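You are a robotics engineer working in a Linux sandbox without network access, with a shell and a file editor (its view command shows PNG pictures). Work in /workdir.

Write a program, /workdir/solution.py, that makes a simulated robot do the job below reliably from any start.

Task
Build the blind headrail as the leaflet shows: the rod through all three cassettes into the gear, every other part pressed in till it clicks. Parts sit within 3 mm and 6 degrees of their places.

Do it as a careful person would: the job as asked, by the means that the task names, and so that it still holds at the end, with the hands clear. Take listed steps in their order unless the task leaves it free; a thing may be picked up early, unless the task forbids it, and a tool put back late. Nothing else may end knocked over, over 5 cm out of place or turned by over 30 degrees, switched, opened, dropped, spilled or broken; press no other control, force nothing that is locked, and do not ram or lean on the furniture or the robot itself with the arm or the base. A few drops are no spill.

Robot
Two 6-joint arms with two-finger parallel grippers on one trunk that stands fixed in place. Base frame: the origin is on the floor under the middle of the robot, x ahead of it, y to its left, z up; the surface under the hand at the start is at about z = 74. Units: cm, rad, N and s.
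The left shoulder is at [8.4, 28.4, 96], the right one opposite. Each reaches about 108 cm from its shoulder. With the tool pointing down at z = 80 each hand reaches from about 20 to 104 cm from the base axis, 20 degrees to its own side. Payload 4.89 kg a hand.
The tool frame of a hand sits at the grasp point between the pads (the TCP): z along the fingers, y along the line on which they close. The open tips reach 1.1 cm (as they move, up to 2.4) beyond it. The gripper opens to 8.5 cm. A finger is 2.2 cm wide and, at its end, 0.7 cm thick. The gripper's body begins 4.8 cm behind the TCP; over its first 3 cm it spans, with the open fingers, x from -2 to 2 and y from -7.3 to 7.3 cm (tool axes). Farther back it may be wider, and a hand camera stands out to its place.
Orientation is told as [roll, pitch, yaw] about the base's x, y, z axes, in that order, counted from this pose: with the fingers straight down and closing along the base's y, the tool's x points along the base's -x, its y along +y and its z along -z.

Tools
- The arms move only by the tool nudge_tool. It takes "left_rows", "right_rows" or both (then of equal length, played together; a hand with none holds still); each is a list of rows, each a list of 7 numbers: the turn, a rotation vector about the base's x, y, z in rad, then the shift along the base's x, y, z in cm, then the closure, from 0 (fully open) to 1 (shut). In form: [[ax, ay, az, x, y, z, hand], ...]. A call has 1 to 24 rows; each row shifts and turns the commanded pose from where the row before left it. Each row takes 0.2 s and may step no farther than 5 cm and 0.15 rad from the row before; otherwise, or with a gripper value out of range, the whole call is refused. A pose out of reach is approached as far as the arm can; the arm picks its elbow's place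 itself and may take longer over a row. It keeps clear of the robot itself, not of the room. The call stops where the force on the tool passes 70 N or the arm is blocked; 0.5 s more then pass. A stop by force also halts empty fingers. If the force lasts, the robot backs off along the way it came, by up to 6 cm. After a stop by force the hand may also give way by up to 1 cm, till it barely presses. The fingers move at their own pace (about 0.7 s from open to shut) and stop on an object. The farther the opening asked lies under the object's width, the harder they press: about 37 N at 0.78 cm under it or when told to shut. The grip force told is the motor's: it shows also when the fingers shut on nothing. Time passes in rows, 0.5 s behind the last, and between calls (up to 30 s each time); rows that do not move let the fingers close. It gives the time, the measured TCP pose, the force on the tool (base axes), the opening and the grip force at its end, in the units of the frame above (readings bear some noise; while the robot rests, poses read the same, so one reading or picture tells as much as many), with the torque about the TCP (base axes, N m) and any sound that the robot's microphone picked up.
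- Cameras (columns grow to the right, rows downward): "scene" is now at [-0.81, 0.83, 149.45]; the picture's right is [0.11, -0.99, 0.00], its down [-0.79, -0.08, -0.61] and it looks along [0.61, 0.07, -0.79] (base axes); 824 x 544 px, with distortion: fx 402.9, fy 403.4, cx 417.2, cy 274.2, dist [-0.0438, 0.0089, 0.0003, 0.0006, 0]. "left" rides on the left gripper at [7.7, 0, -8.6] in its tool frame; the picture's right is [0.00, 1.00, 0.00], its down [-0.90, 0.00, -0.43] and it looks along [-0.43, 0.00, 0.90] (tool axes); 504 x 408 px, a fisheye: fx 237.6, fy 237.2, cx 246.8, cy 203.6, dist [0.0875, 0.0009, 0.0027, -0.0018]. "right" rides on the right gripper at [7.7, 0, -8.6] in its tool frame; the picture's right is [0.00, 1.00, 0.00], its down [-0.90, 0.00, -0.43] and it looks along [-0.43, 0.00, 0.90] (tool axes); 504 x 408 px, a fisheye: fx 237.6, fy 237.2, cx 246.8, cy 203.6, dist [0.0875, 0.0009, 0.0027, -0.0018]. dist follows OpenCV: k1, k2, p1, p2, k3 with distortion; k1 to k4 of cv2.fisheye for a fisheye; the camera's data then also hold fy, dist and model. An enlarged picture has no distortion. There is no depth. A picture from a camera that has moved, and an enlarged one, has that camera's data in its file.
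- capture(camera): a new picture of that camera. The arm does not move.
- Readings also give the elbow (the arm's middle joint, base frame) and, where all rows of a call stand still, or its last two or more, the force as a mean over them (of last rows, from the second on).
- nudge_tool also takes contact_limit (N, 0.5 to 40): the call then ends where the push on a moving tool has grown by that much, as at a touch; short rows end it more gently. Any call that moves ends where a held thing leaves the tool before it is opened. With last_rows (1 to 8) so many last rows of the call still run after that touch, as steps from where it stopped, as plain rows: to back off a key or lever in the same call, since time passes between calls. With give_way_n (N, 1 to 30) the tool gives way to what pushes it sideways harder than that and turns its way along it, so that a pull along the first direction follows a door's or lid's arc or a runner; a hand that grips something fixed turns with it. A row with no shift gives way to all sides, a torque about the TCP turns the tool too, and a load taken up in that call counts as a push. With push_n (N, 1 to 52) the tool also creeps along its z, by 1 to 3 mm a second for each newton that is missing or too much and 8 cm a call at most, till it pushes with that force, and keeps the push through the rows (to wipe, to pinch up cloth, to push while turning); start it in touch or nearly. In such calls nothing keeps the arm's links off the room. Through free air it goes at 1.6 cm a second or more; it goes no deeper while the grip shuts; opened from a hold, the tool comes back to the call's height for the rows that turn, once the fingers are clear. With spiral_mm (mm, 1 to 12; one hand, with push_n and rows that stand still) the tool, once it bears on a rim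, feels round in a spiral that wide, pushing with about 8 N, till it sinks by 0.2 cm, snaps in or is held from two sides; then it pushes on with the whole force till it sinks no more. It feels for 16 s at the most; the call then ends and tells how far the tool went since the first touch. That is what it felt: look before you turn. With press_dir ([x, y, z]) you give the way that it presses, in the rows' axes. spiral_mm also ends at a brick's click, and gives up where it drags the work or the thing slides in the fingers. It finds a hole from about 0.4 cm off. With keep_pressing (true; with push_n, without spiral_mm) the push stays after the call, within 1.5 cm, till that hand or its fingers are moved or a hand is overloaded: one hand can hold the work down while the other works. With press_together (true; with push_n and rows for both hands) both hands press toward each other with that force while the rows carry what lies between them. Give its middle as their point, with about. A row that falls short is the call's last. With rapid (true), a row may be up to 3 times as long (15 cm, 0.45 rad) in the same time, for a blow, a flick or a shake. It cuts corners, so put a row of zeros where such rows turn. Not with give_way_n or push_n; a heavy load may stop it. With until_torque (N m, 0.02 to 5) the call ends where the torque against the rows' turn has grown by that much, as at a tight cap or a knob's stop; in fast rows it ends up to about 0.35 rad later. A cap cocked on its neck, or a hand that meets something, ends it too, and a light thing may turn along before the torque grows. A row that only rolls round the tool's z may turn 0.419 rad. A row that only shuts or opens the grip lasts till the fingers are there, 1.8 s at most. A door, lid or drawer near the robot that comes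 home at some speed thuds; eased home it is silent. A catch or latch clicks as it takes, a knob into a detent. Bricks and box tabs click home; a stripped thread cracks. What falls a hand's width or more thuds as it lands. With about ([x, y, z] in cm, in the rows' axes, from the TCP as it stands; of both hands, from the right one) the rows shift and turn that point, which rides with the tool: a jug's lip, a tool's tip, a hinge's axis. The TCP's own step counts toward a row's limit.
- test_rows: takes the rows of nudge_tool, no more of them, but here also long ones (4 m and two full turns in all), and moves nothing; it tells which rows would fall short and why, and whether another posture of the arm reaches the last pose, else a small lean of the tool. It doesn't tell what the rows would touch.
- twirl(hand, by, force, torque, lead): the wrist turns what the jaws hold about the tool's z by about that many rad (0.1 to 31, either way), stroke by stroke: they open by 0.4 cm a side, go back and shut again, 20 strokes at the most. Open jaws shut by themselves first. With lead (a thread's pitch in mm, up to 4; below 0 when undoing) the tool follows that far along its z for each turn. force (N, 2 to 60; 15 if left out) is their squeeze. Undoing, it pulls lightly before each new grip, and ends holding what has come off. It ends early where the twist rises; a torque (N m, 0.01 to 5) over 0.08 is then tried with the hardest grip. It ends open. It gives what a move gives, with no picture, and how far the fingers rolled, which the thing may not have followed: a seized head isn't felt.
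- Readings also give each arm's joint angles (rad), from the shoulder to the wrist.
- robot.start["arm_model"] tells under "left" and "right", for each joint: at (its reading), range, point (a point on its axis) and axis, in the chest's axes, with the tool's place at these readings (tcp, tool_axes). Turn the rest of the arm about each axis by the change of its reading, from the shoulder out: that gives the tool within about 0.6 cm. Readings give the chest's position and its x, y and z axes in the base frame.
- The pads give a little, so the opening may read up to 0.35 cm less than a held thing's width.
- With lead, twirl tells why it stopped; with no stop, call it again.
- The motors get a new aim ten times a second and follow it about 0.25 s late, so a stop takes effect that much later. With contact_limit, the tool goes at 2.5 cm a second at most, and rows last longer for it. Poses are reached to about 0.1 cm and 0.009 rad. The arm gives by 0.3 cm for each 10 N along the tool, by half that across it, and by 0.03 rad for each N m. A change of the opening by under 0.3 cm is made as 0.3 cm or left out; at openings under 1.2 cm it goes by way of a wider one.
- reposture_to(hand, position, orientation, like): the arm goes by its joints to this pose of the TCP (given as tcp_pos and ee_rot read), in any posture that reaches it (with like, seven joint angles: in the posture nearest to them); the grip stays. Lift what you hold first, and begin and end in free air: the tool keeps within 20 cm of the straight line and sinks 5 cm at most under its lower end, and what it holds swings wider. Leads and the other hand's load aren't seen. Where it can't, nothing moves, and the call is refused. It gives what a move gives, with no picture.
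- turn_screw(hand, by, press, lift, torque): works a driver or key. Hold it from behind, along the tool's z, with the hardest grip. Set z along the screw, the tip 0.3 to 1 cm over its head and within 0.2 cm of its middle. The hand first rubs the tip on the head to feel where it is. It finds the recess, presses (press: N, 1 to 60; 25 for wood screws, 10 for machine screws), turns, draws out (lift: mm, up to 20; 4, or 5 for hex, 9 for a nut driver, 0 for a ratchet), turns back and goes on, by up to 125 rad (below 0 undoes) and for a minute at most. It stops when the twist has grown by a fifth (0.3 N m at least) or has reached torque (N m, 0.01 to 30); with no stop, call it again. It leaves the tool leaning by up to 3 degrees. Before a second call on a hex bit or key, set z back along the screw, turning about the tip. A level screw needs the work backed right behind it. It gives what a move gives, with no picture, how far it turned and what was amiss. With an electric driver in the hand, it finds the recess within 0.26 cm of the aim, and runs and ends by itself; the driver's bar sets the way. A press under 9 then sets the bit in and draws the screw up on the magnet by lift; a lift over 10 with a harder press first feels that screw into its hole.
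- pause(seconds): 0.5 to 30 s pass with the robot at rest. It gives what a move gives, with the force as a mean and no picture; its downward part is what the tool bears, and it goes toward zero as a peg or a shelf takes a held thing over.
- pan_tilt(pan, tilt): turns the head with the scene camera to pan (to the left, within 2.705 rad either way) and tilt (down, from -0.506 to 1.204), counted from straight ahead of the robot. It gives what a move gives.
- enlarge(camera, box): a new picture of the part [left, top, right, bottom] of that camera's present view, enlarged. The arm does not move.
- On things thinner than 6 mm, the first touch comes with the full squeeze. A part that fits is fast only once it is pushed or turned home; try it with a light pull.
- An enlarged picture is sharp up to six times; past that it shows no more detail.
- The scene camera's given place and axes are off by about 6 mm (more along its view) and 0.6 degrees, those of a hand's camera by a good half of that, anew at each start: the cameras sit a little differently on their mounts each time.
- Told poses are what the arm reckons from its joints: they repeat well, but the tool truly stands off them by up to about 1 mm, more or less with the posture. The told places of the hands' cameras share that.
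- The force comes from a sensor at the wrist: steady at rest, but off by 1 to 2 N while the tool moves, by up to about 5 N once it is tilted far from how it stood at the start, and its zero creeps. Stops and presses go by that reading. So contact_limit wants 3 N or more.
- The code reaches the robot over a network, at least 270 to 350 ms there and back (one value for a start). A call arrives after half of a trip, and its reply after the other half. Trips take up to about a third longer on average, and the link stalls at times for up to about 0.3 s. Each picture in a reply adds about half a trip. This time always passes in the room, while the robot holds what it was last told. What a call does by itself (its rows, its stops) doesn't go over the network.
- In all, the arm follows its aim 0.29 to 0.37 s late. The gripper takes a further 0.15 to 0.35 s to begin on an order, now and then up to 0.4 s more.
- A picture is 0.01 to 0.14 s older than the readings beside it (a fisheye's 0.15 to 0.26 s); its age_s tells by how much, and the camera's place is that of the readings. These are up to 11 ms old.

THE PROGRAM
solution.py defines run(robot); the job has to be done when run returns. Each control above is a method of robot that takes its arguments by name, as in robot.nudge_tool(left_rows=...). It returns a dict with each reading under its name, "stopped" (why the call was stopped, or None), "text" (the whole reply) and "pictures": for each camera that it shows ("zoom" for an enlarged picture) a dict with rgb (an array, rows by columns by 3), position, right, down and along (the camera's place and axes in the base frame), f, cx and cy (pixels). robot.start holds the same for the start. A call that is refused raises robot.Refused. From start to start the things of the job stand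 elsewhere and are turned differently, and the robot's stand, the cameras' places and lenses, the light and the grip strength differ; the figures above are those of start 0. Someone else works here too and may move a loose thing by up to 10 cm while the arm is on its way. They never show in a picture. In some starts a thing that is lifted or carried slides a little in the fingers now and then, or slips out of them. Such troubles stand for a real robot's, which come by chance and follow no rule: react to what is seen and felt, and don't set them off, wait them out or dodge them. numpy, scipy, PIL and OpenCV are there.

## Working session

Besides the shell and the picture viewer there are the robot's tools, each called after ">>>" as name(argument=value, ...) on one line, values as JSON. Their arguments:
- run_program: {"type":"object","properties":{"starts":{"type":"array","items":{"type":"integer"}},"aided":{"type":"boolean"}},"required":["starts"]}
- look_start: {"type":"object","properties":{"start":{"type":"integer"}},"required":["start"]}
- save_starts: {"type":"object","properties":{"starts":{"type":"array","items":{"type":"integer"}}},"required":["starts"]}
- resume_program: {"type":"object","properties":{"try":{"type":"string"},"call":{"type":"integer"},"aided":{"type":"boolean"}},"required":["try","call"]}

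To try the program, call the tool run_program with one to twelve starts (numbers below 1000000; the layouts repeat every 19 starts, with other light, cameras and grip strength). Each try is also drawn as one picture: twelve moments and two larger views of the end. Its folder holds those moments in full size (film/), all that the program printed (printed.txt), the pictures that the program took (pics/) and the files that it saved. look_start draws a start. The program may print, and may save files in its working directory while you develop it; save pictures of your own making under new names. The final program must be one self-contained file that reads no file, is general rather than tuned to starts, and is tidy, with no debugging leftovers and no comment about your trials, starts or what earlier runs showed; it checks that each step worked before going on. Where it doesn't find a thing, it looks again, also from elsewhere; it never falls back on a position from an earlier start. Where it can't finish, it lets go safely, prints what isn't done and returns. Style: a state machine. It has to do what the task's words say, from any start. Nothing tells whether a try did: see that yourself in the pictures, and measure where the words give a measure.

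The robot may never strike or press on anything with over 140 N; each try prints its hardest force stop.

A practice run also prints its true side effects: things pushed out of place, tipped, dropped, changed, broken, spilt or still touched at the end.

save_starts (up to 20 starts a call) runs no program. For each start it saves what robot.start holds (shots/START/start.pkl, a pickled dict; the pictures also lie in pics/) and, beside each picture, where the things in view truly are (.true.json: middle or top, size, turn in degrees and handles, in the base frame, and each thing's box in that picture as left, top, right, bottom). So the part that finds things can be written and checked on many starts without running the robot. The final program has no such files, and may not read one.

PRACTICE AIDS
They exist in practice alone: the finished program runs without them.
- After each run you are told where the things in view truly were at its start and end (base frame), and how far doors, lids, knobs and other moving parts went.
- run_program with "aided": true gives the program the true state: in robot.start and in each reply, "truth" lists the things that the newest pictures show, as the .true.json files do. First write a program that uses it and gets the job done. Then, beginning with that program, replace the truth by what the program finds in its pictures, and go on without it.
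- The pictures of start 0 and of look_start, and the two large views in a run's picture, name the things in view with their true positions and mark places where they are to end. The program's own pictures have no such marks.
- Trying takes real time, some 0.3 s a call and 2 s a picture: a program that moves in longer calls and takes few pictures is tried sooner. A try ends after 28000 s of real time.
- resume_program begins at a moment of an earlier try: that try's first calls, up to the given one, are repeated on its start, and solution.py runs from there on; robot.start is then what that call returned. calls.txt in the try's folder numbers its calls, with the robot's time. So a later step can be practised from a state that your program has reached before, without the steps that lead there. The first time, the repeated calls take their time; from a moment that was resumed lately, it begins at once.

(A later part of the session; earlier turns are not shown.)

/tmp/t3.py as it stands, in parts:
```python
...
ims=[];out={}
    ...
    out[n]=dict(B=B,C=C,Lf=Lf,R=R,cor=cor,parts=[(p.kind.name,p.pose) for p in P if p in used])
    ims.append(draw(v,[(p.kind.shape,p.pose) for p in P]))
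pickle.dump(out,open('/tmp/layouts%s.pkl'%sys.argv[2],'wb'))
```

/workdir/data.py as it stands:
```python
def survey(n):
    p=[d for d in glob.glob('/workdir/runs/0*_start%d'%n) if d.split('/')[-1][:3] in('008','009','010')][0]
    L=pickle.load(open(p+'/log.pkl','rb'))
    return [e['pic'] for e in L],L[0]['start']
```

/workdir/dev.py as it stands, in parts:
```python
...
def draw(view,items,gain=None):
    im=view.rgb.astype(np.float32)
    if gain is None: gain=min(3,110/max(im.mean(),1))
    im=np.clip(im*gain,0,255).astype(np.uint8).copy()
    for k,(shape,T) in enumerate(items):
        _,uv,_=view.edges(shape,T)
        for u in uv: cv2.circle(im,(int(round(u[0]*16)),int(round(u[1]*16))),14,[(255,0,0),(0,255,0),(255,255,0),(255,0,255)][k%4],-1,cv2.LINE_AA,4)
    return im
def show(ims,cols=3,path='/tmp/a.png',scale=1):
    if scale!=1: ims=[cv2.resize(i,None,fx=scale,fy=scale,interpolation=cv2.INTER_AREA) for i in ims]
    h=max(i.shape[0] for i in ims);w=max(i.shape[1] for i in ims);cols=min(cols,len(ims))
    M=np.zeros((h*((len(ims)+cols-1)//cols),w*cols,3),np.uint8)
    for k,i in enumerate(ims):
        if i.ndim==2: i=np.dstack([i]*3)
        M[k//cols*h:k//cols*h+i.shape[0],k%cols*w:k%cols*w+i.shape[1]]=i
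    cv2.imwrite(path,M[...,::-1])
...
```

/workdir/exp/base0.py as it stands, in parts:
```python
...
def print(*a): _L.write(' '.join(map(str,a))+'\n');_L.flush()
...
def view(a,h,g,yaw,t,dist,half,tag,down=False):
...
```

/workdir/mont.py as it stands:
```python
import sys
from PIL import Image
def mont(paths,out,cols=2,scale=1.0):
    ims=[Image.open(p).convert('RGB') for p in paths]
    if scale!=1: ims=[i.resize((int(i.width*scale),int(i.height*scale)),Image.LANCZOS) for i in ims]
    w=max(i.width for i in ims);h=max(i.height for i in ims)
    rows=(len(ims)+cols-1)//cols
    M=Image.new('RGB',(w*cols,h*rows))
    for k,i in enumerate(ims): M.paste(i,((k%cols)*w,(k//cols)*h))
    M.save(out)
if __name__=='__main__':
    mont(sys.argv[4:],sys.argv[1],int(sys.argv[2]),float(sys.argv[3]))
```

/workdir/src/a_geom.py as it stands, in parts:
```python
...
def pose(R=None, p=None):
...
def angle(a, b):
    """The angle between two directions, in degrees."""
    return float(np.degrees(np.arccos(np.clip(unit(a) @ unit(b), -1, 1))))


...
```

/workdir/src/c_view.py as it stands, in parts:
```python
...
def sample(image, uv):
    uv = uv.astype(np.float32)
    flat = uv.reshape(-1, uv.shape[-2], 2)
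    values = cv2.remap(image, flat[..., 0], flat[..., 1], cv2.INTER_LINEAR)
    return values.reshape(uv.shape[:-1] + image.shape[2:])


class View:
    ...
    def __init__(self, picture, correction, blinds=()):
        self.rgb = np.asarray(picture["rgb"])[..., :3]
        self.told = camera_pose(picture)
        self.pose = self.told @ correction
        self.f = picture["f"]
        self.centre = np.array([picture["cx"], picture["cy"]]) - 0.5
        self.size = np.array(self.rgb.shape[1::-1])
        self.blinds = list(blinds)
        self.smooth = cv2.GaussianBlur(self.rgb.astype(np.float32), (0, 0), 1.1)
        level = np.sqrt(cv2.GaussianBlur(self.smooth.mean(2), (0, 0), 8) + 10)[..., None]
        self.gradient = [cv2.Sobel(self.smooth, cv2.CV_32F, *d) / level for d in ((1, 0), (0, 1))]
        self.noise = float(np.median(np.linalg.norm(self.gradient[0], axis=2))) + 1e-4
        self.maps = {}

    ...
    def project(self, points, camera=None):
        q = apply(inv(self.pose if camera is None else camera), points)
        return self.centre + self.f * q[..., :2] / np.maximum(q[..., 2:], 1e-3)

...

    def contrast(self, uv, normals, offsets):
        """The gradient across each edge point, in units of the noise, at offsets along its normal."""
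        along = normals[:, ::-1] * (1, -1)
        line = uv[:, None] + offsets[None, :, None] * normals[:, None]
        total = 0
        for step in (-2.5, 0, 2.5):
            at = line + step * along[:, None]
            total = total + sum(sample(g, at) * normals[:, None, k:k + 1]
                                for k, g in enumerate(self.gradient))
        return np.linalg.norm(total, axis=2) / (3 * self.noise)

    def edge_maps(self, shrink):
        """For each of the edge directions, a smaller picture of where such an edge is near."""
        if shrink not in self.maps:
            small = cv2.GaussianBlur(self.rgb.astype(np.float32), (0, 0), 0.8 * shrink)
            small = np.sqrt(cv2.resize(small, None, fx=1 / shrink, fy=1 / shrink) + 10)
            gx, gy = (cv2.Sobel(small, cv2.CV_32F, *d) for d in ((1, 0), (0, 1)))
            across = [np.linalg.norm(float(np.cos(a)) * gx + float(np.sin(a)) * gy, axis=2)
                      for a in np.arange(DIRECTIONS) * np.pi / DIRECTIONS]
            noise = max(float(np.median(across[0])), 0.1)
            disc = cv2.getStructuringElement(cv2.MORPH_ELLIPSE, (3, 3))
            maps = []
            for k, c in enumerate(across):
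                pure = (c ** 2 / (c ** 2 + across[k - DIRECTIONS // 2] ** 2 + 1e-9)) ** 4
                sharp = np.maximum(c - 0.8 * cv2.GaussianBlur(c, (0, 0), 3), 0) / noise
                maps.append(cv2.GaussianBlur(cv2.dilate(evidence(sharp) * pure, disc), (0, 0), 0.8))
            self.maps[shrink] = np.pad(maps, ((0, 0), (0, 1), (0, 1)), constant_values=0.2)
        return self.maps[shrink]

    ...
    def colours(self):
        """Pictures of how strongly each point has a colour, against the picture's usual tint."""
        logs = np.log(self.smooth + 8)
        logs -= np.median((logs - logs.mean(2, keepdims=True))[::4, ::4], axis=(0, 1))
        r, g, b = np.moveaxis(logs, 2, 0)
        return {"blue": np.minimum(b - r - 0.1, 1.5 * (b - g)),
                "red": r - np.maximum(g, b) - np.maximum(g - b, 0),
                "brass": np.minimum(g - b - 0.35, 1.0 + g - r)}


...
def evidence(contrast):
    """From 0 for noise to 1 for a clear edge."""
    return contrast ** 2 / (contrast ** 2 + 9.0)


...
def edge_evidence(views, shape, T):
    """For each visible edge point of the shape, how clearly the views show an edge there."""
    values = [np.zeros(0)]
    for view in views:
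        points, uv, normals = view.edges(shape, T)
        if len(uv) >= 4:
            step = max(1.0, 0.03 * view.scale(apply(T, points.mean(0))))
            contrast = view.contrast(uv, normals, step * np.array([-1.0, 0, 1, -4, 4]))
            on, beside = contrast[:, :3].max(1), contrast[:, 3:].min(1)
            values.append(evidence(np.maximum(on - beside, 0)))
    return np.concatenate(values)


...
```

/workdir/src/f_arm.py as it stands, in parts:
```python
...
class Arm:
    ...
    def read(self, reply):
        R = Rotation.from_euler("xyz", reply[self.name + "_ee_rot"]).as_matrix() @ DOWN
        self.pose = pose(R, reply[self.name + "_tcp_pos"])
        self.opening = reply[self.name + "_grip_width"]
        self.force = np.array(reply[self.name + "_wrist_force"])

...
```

View /tmp/a.png

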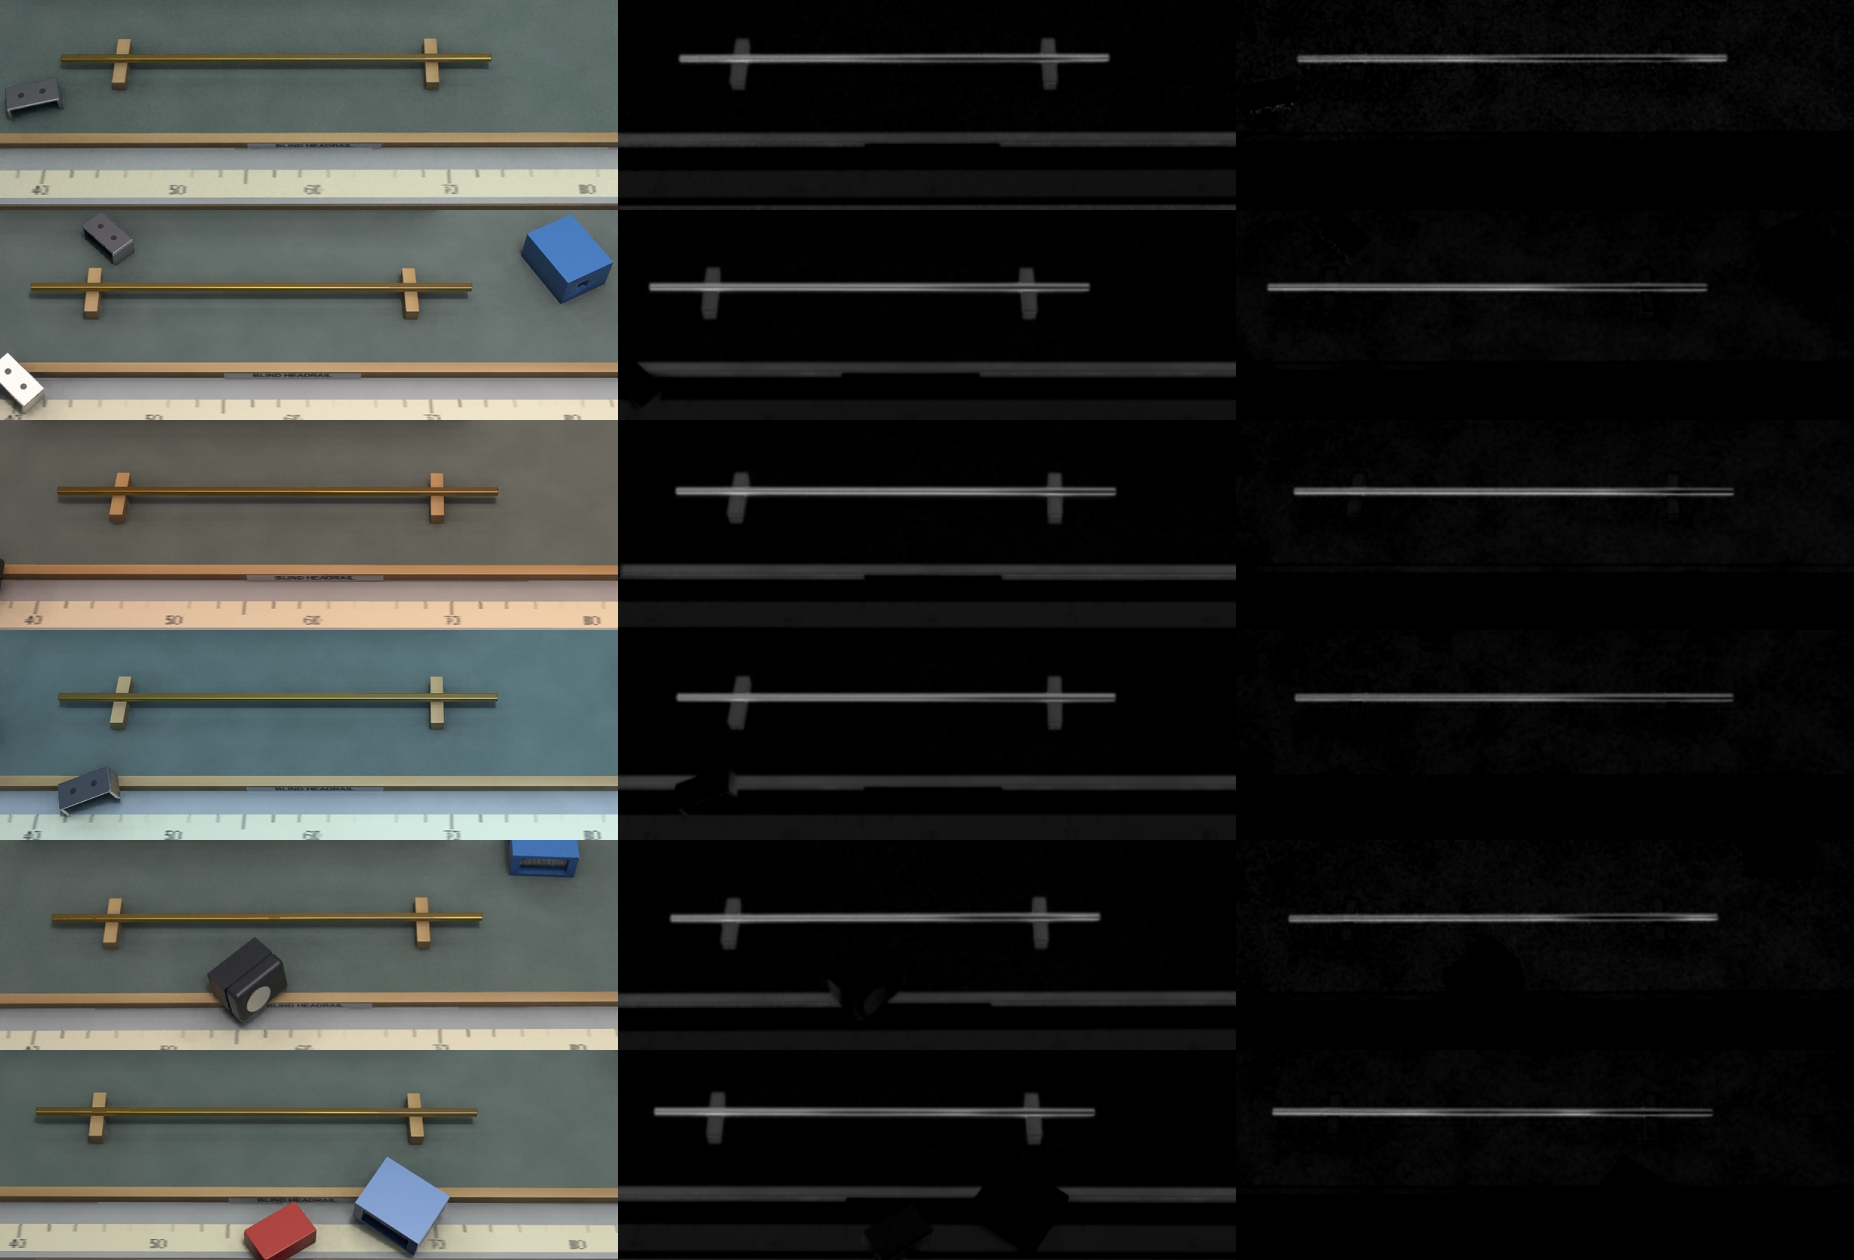

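```bash
cd /workdir && python3 - <<'E'
p='/workdir/src/c_view.py';s=open(p).read()
s=s.replace('np.minimum(g - b - 0.35, 1.0 + g - r)','np.minimum(2 * g - r - b + 0.2, g - b + 0.05)')
s=s.replace('''        self.noise = float(np.median(np.linalg.norm(self.gradient[0], axis=2))) + 1e-4''','''        self.noise = max(float(np.median(np.linalg.norm(self.gradient[0], axis=2))), 0.45)''')
a=s.index('    def contrast(');b=s.index('    def edge_maps')
s=s[:a]+'''    def contrast(self, uv, normals, offsets):
        """How strong an edge of the right direction is, in units of the noise, beside each point."""
        along = normals[:, ::-1] * (1, -1)
        line = uv[:, None] + offsets[None, :, None] * normals[:, None]
        gx, gy = (sum(sample(g, line + step * along[:, None]) for step in (-2.5, 0, 2.5))
                  for g in self.gradient)
        right, wrong = (np.linalg.norm(gx * d[:, None, :1] + gy * d[:, None, 1:], axis=2)
                        for d in (normals, along))
        return np.maximum(right - 1.5 * np.maximum(wrong - 3 * self.noise, 0), 0) / (3 * self.noise)

'''+s[b:]
s=s.replace('''            contrast = view.contrast(uv, normals, step * np.array([-1.0, 0, 1, -4, 4]))
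            on, beside = contrast[:, :3].max(1), contrast[:, 3:].min(1)
            values.append(evidence(np.maximum(on - beside, 0)))''','''            contrast = view.contrast(uv, normals, step * np.array([-1.0, 0, 1, -2, 2, -4, 4]))
            on, near, beside = contrast[:, :3].max(1), contrast[:, 3:5].max(1), contrast[:, 5:].min(1)
            values.append(evidence(np.maximum(on - beside, 0)) * (on >= near))''')
open(p,'w').write(s)
E
sed -i "s/print(' FALSE',.*/print(' FALSE',len(P)-len(used),[(p.kind.name[:2],round(p.score,2)) for p in P if p not in used][:3])/" /tmp/t3.py
export OMP_NUM_THREADS=1; (python3 /tmp/t3.py "range(10)" a > /tmp/o1 2>&1 & python3 /tmp/t3.py "range(10,19)" b > /tmp/o2 2>&1; wait); cat /tmp/o1 /tmp/o2
```

```text
0 rod [-6.601 23.738  0.001] -89.98 9.6s ge 0.77 d0.4 t0|ca 0.84 d0.0 t0|ca 0.68 d0.2 t0|ca 0.81 d0.2 t0|pl 0.70 d0.5 t0|cl 0.86 d0.2 t3|cl 0.69 d0.9 t2| FALSE 7 [('cl', 0.58), ('cl', 0.56), ('cl', 0.56)]
1 rod [ 23.592 -28.519   0.001] -90.01 9.4s ge 0.73 d0.0 t0|ca 0.76 d0.0 t0|ca 0.90 d0.0 t0|ca 0.73 d0.0 t0|pl 0.87 d0.0 t0|cl 0.74 d0.1 t2|cl 0.68 d0.5 t7| FALSE 3 [('cl', 0.59), ('cl', 0.57), ('cl', 0.48)]
2 rod [ 23.801 -28.665   0.   ] -89.99 9.7s ge 0.72 d0.0 t0|ca 0.90 d0.0 t0|ca 0.76 d0.1 t0|ca 0.87 d0.0 t0|pl 0.88 d0.7 t0|cl 0.77 d0.0 t0|cl 0.85 d0.0 t0| FALSE 3 [('cl', 0.58), ('cl', 0.55), ('cl', 0.49)]
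3 rod [23.805 22.201  0.001] -90.04 9.8s ge 0.83 d0.1 t0|ca 0.83 d0.2 t0|ca 0.78 d0.0 t0|ca 0.84 d0.0 t0|pl 0.89 d0.8 t0|cl 0.78 d0.0 t0|cl 0.74 d0.0 t0| FALSE 9 [('cl', 0.56), ('cl', 0.56), ('cl', 0.54)]
4 rod [ 23.872 -28.625   0.001] -90.0 8.9s ge 0.76 d0.1 t0|ca 0.81 d0.0 t0|ca 0.88 d0.0 t0|ca 0.76 d0.1 t0|pl 0.91 d0.0 t0|cl 0.79 d0.0 t0|cl 0.86 d0.0 t0| FALSE 6 [('cl', 0.62), ('cl', 0.56), ('cl', 0.52)]
5 rod [23.788 17.5    0.001] -90.0 9.4s ge 0.73 d0.6 t0|ca 0.88 d0.0 t0|ca 0.86 d0.0 t0|ca 0.81 d0.2 t0|pl 0.74 d0.3 t0|cl 0.75 d0.0 t0|cl 0.78 d0.9 t0| FALSE 3 [('cl', 0.48), ('cl', 0.47), ('cl', 0.46)]
6 rod [ 23.801 -25.5     0.001] -89.99 11.4s ge 0.63 d0.1 t0|ca 0.83 d0.1 t0|ca 0.65 d0.0 t0|ca 0.76 d0.1 t0|pl 0.88 d0.1 t0|cl 0.82 d0.1 t0|cl 0.84 d0.2 t-5| FALSE 5 [('cl', 0.56), ('ge', 0.49), ('cl', 0.5)]
7 rod [-6.978 24.107  0.001] -90.0 10.6s ge 0.74 d0.7 t0|MISS cord cassette ca 0.75 d0.1 t0|ca 0.87 d0.0 t0|pl 0.86 d0.0 t0|cl 0.66 d0.6 t2|cl 0.78 d0.0 t0| FALSE 4 [('cl', 0.49), ('cl', 0.48), ('cl', 0.48)]
8 rod [23.609 -9.512  0.001] -90.03 8.8s ge 0.80 d0.6 t0|ca 0.78 d0.0 t11|ca 0.76 d0.0 t0|ca 0.85 d0.0 t0|pl 0.87 d0.0 t0|cl 0.70 d0.7 t4|cl 0.83 d0.1 t0| FALSE 5 [('cl', 0.6), ('ge', 0.49), ('cl', 0.5)]
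9 rod [23.621 14.25  -0.   ] -90.0 11.3s ge 0.86 d0.1 t0|ca 0.76 d0.1 t0|ca 0.83 d0.1 t0|ca 0.83 d0.0 t0|pl 0.74 d0.5 t0|cl 0.67 d0.2 t4|cl 0.69 d0.0 t0| FALSE 6 [('cl', 0.63), ('cl', 0.55), ('cl', 0.51)]
10 rod [ 23.8 -24.    0. ] -89.99 10.2s ge 0.61 d0.1 t0|ca 0.77 d0.0 t0|ca 0.75 d0.1 t-28|ca 0.87 d0.0 t0|pl 0.88 d0.1 t0|cl 0.82 d0.1 t0|MISS mounting clip  FALSE 4 [('cl', 0.59), ('cl', 0.49), ('cl', 0.48)]
11 rod [23.516 18.671 -0.001] -90.01 10.8s ge 0.68 d0.2 t0|ca 0.78 d0.0 t0|ca 0.82 d0.1 t0|ca 0.79 d0.0 t0|pl 0.78 d0.6 t-21|cl 0.65 d0.1 t0|cl 0.83 d0.1 t1| FALSE 8 [('cl', 0.62), ('cl', 0.59), ('cl', 0.6)]
12 rod [ 23.717 -13.5     0.002] -90.0 9.8s MISS winder gear MISS cord cassette ca 0.81 d0.0 t0|ca 0.76 d0.2 t0|pl 0.70 d0.3 t0|cl 0.71 d0.0 t1|cl 0.85 d0.1 t0| FALSE 4 [('cl', 0.58), ('cl', 0.57), ('ge', 0.51)]
13 rod [23.867 22.51   0.   ] -89.97 10.8s ge 0.67 d0.1 t0|ca 0.81 d0.0 t0|ca 0.81 d0.1 t0|ca 0.89 d0.1 t0|pl 0.88 d0.0 t0|cl 0.72 d0.0 t0|cl 0.68 d0.0 t2| FALSE 8 [('cl', 0.59), ('cl', 0.58), ('cl', 0.55)]
14 rod [ 23.789 -15.25    0.002] -90.0 9.3s ge 0.86 d0.0 t0|ca 0.81 d0.0 t0|ca 0.85 d0.0 t0|ca 0.72 d0.0 t0|pl 0.85 d0.1 t1|cl 0.56 d0.1 t0|cl 0.69 d0.7 t2| FALSE 4 [('cl', 0.61), ('cl', 0.5), ('cl', 0.48)]
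15 rod [23.719 22.288 -0.   ] -89.94 14.0s ge 0.70 d0.0 t0|ca 0.74 d0.1 t0|ca 0.82 d0.0 t0|ca 0.86 d0.0 t0|pl 0.88 d0.0 t0|MISS mounting clip cl 0.68 d0.1 t0| FALSE 12 [('ge', 0.58), ('ge', 0.57), ('cl', 0.59)]
16 rod [ 23.496 -27.25   -0.001] -89.48 12.7s ge 0.54 d0.3 t-11|ca 0.86 d0.2 t0|ca 0.82 d0.6 t1|ca 0.80 d0.6 t1|pl 0.89 d0.2 t0|cl 0.67 d0.7 t4|cl 0.76 d0.2 t0| FALSE 10 [('ge', 0.56), ('ge', 0.53), ('cl', 0.62)]
17 rod [ 23.147 -23.75    0.   ] -90.06 12.3s ge 0.84 d0.1 t0|ca 0.90 d0.0 t0|ca 0.92 d0.5 t1|ca 0.77 d0.6 t0|pl 0.86 d0.0 t0|cl 0.75 d0.3 t2|cl 0.78 d0.2 t0| FALSE 7 [('cl', 0.56), ('cl', 0.57), ('cl', 0.65)]
18 rod [23.789 22.553  0.001] -90.0 11.5s ge 0.70 d0.0 t0|ca 0.85 d0.1 t0|ca 0.72 d0.2 t0|ca 0.90 d0.0 t0|pl 0.87 d0.6 t0|cl 0.79 d0.0 t0|cl 0.76 d0.0 t0| FALSE 7 [('cl', 0.58), ('cl', 0.56), ('cl', 0.5)]
```

```bash
cd /workdir && python3 - <<'E'
p='/workdir/src/c_view.py';s=open(p).read()
s=s.replace('''np.minimum(2 * g - r - b + 0.2, g - b + 0.05)}''','''np.minimum(yellow - cv2.blur(yellow, (31, 31)) + 0.2, g - b - 0.05)}''').replace('''        return {"blue"''','''        yellow = 2 * g - r - b
        return {"blue"''')
s=s.replace('(on >= near))','(on >= 0.7 * near))').replace(', 0.45)',', 0.35)')
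open(p,'w').write(s)
p='/tmp/t3.py';s=open(p).read()
s=s.replace('''        if not c: print('MISS\'''','''        if not c or c[0].score<.68 or abs(angle(c[0].pose[:3,2],Z)-t['tilt'])>8:
            cc=np.array(t['centre']);w=max(V,key=lambda v:np.minimum(v.project(cc),v.size-v.project(cc)).min())
            im=draw(w,[(p.kind.shape,p.pose) for p in P if np.linalg.norm(p.place-cc)<4])
            im=cv2.resize(cv2.getRectSubPix(im,(150,150),tuple(map(float,w.project(cc)))),(300,300));cv2.putText(im,'%d %s'%(n,t['name']),(3,14),0,.5,(255,255,0));ims.append(im)
        if not c: print('MISS\'''').replace("    ims.append(draw(v,[(p.kind.shape,p.pose) for p in P]))\n","")
s+="show(ims,6,'/tmp/f%s.png'%sys.argv[2])\n"
open(p,'w').write(s)
E
cat > /tmp/go3.sh <<'E'
cd /workdir; export OMP_NUM_THREADS=1; rm -f /tmp/fa.png /tmp/fb.png; (python3 /tmp/t3.py "range(10)" a > /tmp/o1 2>&1 & python3 /tmp/t3.py "range(10,19)" b > /tmp/o2 2>&1; wait); cat /tmp/o1 /tmp/o2; python3 mont.py /tmp/a.png 1 1 /tmp/f[ab].png
E
bash /tmp/go3.sh
```

```text
0 rod [0.215 0.076 0.003] -90.01 8.9s ge 0.87 d0.4 t0|ca 0.77 d0.0 t0|ca 0.84 d0.2 t0|ca 0.84 d0.2 t0|pl 0.85 d0.5 t0|cl 0.88 d0.2 t3|cl 0.78 d0.9 t2| FALSE 17 [('cl', 0.6), ('cl', 0.59), ('cl', 0.54)]
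1 rod [-0.021 -0.001  0.013] -90.02 9.1s ge 0.80 d0.0 t0|ca 0.80 d0.0 t0|ca 0.91 d0.0 t0|ca 0.72 d0.1 t0|pl 0.88 d0.0 t0|cl 0.78 d0.1 t2|cl 0.74 d0.5 t7| FALSE 11 [('cl', 0.6), ('cl', 0.58), ('cl', 0.51)]
2 rod [-0.002  0.003  0.008] -90.0 9.3s ge 0.83 d0.0 t0|ca 0.91 d0.0 t0|ca 0.77 d0.1 t0|ca 0.89 d0.0 t0|pl 0.90 d0.7 t0|cl 0.82 d0.0 t0|cl 0.88 d0.0 t0| FALSE 14 [('cl', 0.6), ('cl', 0.56), ('cl', 0.51)]
3 rod [-0.013 -0.01   0.007] -90.0 9.3s ge 0.84 d0.1 t0|ca 0.85 d0.2 t0|ca 0.77 d0.0 t0|ca 0.77 d0.0 t0|pl 0.89 d0.8 t0|cl 0.83 d0.0 t0|cl 0.80 d0.0 t0| FALSE 18 [('ge', 0.59), ('cl', 0.61), ('cl', 0.58)]
4 rod [-0.015 -0.011  0.014] -90.0 8.7s ge 0.83 d0.1 t0|ca 0.83 d0.0 t0|ca 0.90 d0.0 t0|ca 0.89 d0.1 t0|pl 0.93 d0.0 t0|cl 0.81 d0.0 t0|cl 0.88 d0.0 t0| FALSE 11 [('cl', 0.62), ('cl', 0.57), ('cl', 0.54)]
5 rod [-0.018  0.005  0.012] -90.01 8.8s ge 0.77 d0.6 t0|ca 0.89 d0.0 t0|ca 0.88 d0.0 t0|ca 0.83 d0.2 t0|pl 0.79 d0.2 t0|cl 0.78 d0.0 t0|cl 0.90 d0.9 t0| FALSE 14 [('cl', 0.53), ('cl', 0.51), ('cl', 0.51)]
6 rod [-0.014  0.003  0.011] -90.01 10.3s ge 0.79 d0.1 t0|ca 0.87 d0.1 t0|ca 0.70 d0.0 t0|ca 0.85 d0.1 t8|pl 0.90 d0.1 t0|cl 0.83 d0.1 t0|cl 0.88 d0.2 t-5| FALSE 16 [('ge', 0.61), ('cl', 0.62), ('ge', 0.56)]
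7 rod [-0.011 -0.001  0.011] -90.0 9.6s ge 0.83 d0.7 t0|MISS cord cassette ca 0.88 d0.1 t0|ca 0.89 d0.0 t0|pl 0.87 d0.0 t0|cl 0.69 d0.5 t2|cl 0.86 d0.0 t0| FALSE 14 [('cl', 0.52), ('cl', 0.52), ('cl', 0.51)]
8 rod [-0.007  0.006  0.009] -90.0 8.6s ge 0.82 d0.6 t0|ca 0.83 d0.0 t0|ca 0.82 d0.0 t0|ca 0.86 d0.0 t0|pl 0.88 d0.0 t0|cl 0.82 d0.7 t3|cl 0.85 d0.1 t0| FALSE 9 [('cl', 0.6), ('cl', 0.55), ('ge', 0.51)]
9 rod [-0.018  0.009  0.008] -90.01 9.7s ge 0.87 d0.1 t0|ca 0.82 d0.1 t0|ca 0.85 d0.1 t0|ca 0.86 d0.0 t0|pl 0.78 d0.4 t0|cl 0.76 d0.2 t4|cl 0.76 d0.0 t0| FALSE 13 [('cl', 0.65), ('cl', 0.55), ('ge', 0.52)]
10 rod [-0.004  0.002  0.005] -89.99 9.2s ge 0.77 d0.1 t0|ca 0.78 d0.0 t0|ca 0.80 d0.1 t-28|ca 0.90 d0.0 t0|pl 0.89 d0.1 t0|cl 0.88 d0.1 t0|MISS mounting clip  FALSE 15 [('cl', 0.61), ('cl', 0.51), ('cl', 0.51)]
11 rod [-0.019  0.016  0.007] -90.05 9.6s ge 0.72 d0.2 t2|ca 0.79 d0.0 t0|ca 0.85 d0.1 t0|ca 0.85 d0.0 t0|pl 0.81 d0.6 t-21|cl 0.74 d0.1 t0|cl 0.88 d0.1 t1| FALSE 14 [('cl', 0.62), ('cl', 0.59), ('cl', 0.61)]
12 rod [-0.015 -0.006  0.007] -89.98 10.7s MISS winder gear ca 0.52 d0.6 t-3|ca 0.76 d0.0 t0|ca 0.81 d0.2 t0|pl 0.74 d0.3 t0|cl 0.75 d0.0 t1|cl 0.87 d0.0 t0| FALSE 10 [('ge', 0.6), ('cl', 0.61), ('cl', 0.6)]
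13 rod [-0.028  0.014  0.014] -90.01 10.3s ge 0.69 d0.1 t0|ca 0.81 d0.0 t0|ca 0.83 d0.1 t0|ca 0.90 d0.1 t0|pl 0.89 d0.0 t0|cl 0.77 d0.0 t0|cl 0.73 d0.0 t1| FALSE 16 [('ge', 0.58), ('cl', 0.6), ('ge', 0.53)]
14 rod [-0.007 -0.01   0.012] -90.0 9.0s ge 0.88 d0.0 t0|ca 0.86 d0.0 t0|ca 0.88 d0.0 t0|ca 0.87 d0.0 t0|pl 0.89 d0.1 t1|cl 0.76 d0.1 t0|cl 0.78 d0.7 t2| FALSE 13 [('cl', 0.62), ('cl', 0.53), ('cl', 0.5)]
15 rod [-0.01  -0.003  0.007] -90.0 12.6s ge 0.77 d0.0 t0|ca 0.78 d0.1 t0|ca 0.81 d0.0 t0|ca 0.82 d0.0 t0|pl 0.92 d0.0 t0|cl 0.71 d0.2 t-4|cl 0.73 d0.0 t0| FALSE 17 [('ge', 0.65), ('ge', 0.56), ('cl', 0.6)]
16 rod [ 0.271 -0.372 -0.001] -89.78 11.3s ge 0.66 d0.3 t-11|ca 0.87 d0.2 t0|ca 0.85 d0.6 t1|ca 0.81 d0.7 t1|pl 0.89 d0.2 t0|cl 0.81 d0.7 t4|cl 0.81 d0.2 t0| FALSE 19 [('ge', 0.61), ('cl', 0.58), ('cl', 0.63)]
17 rod [ 0.322 -0.074 -0.001] -89.83 10.9s ge 0.85 d0.1 t0|ca 0.91 d0.0 t0|ca 0.92 d0.5 t1|ca 0.80 d0.6 t0|pl 0.88 d0.0 t0|cl 0.78 d0.3 t2|cl 0.85 d0.2 t0| FALSE 19 [('ge', 0.54), ('cl', 0.59), ('cl', 0.6)]
18 rod [ 0.003 -0.011  0.014] -89.99 10.2s ge 0.81 d0.0 t0|ca 0.85 d0.1 t0|ca 0.77 d0.2 t0|ca 0.91 d0.0 t0|pl 0.90 d0.6 t0|cl 0.81 d0.0 t0|cl 0.89 d0.8 t2| FALSE 16 [('cl', 0.58), ('cl', 0.59), ('cl', 0.53)]
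```

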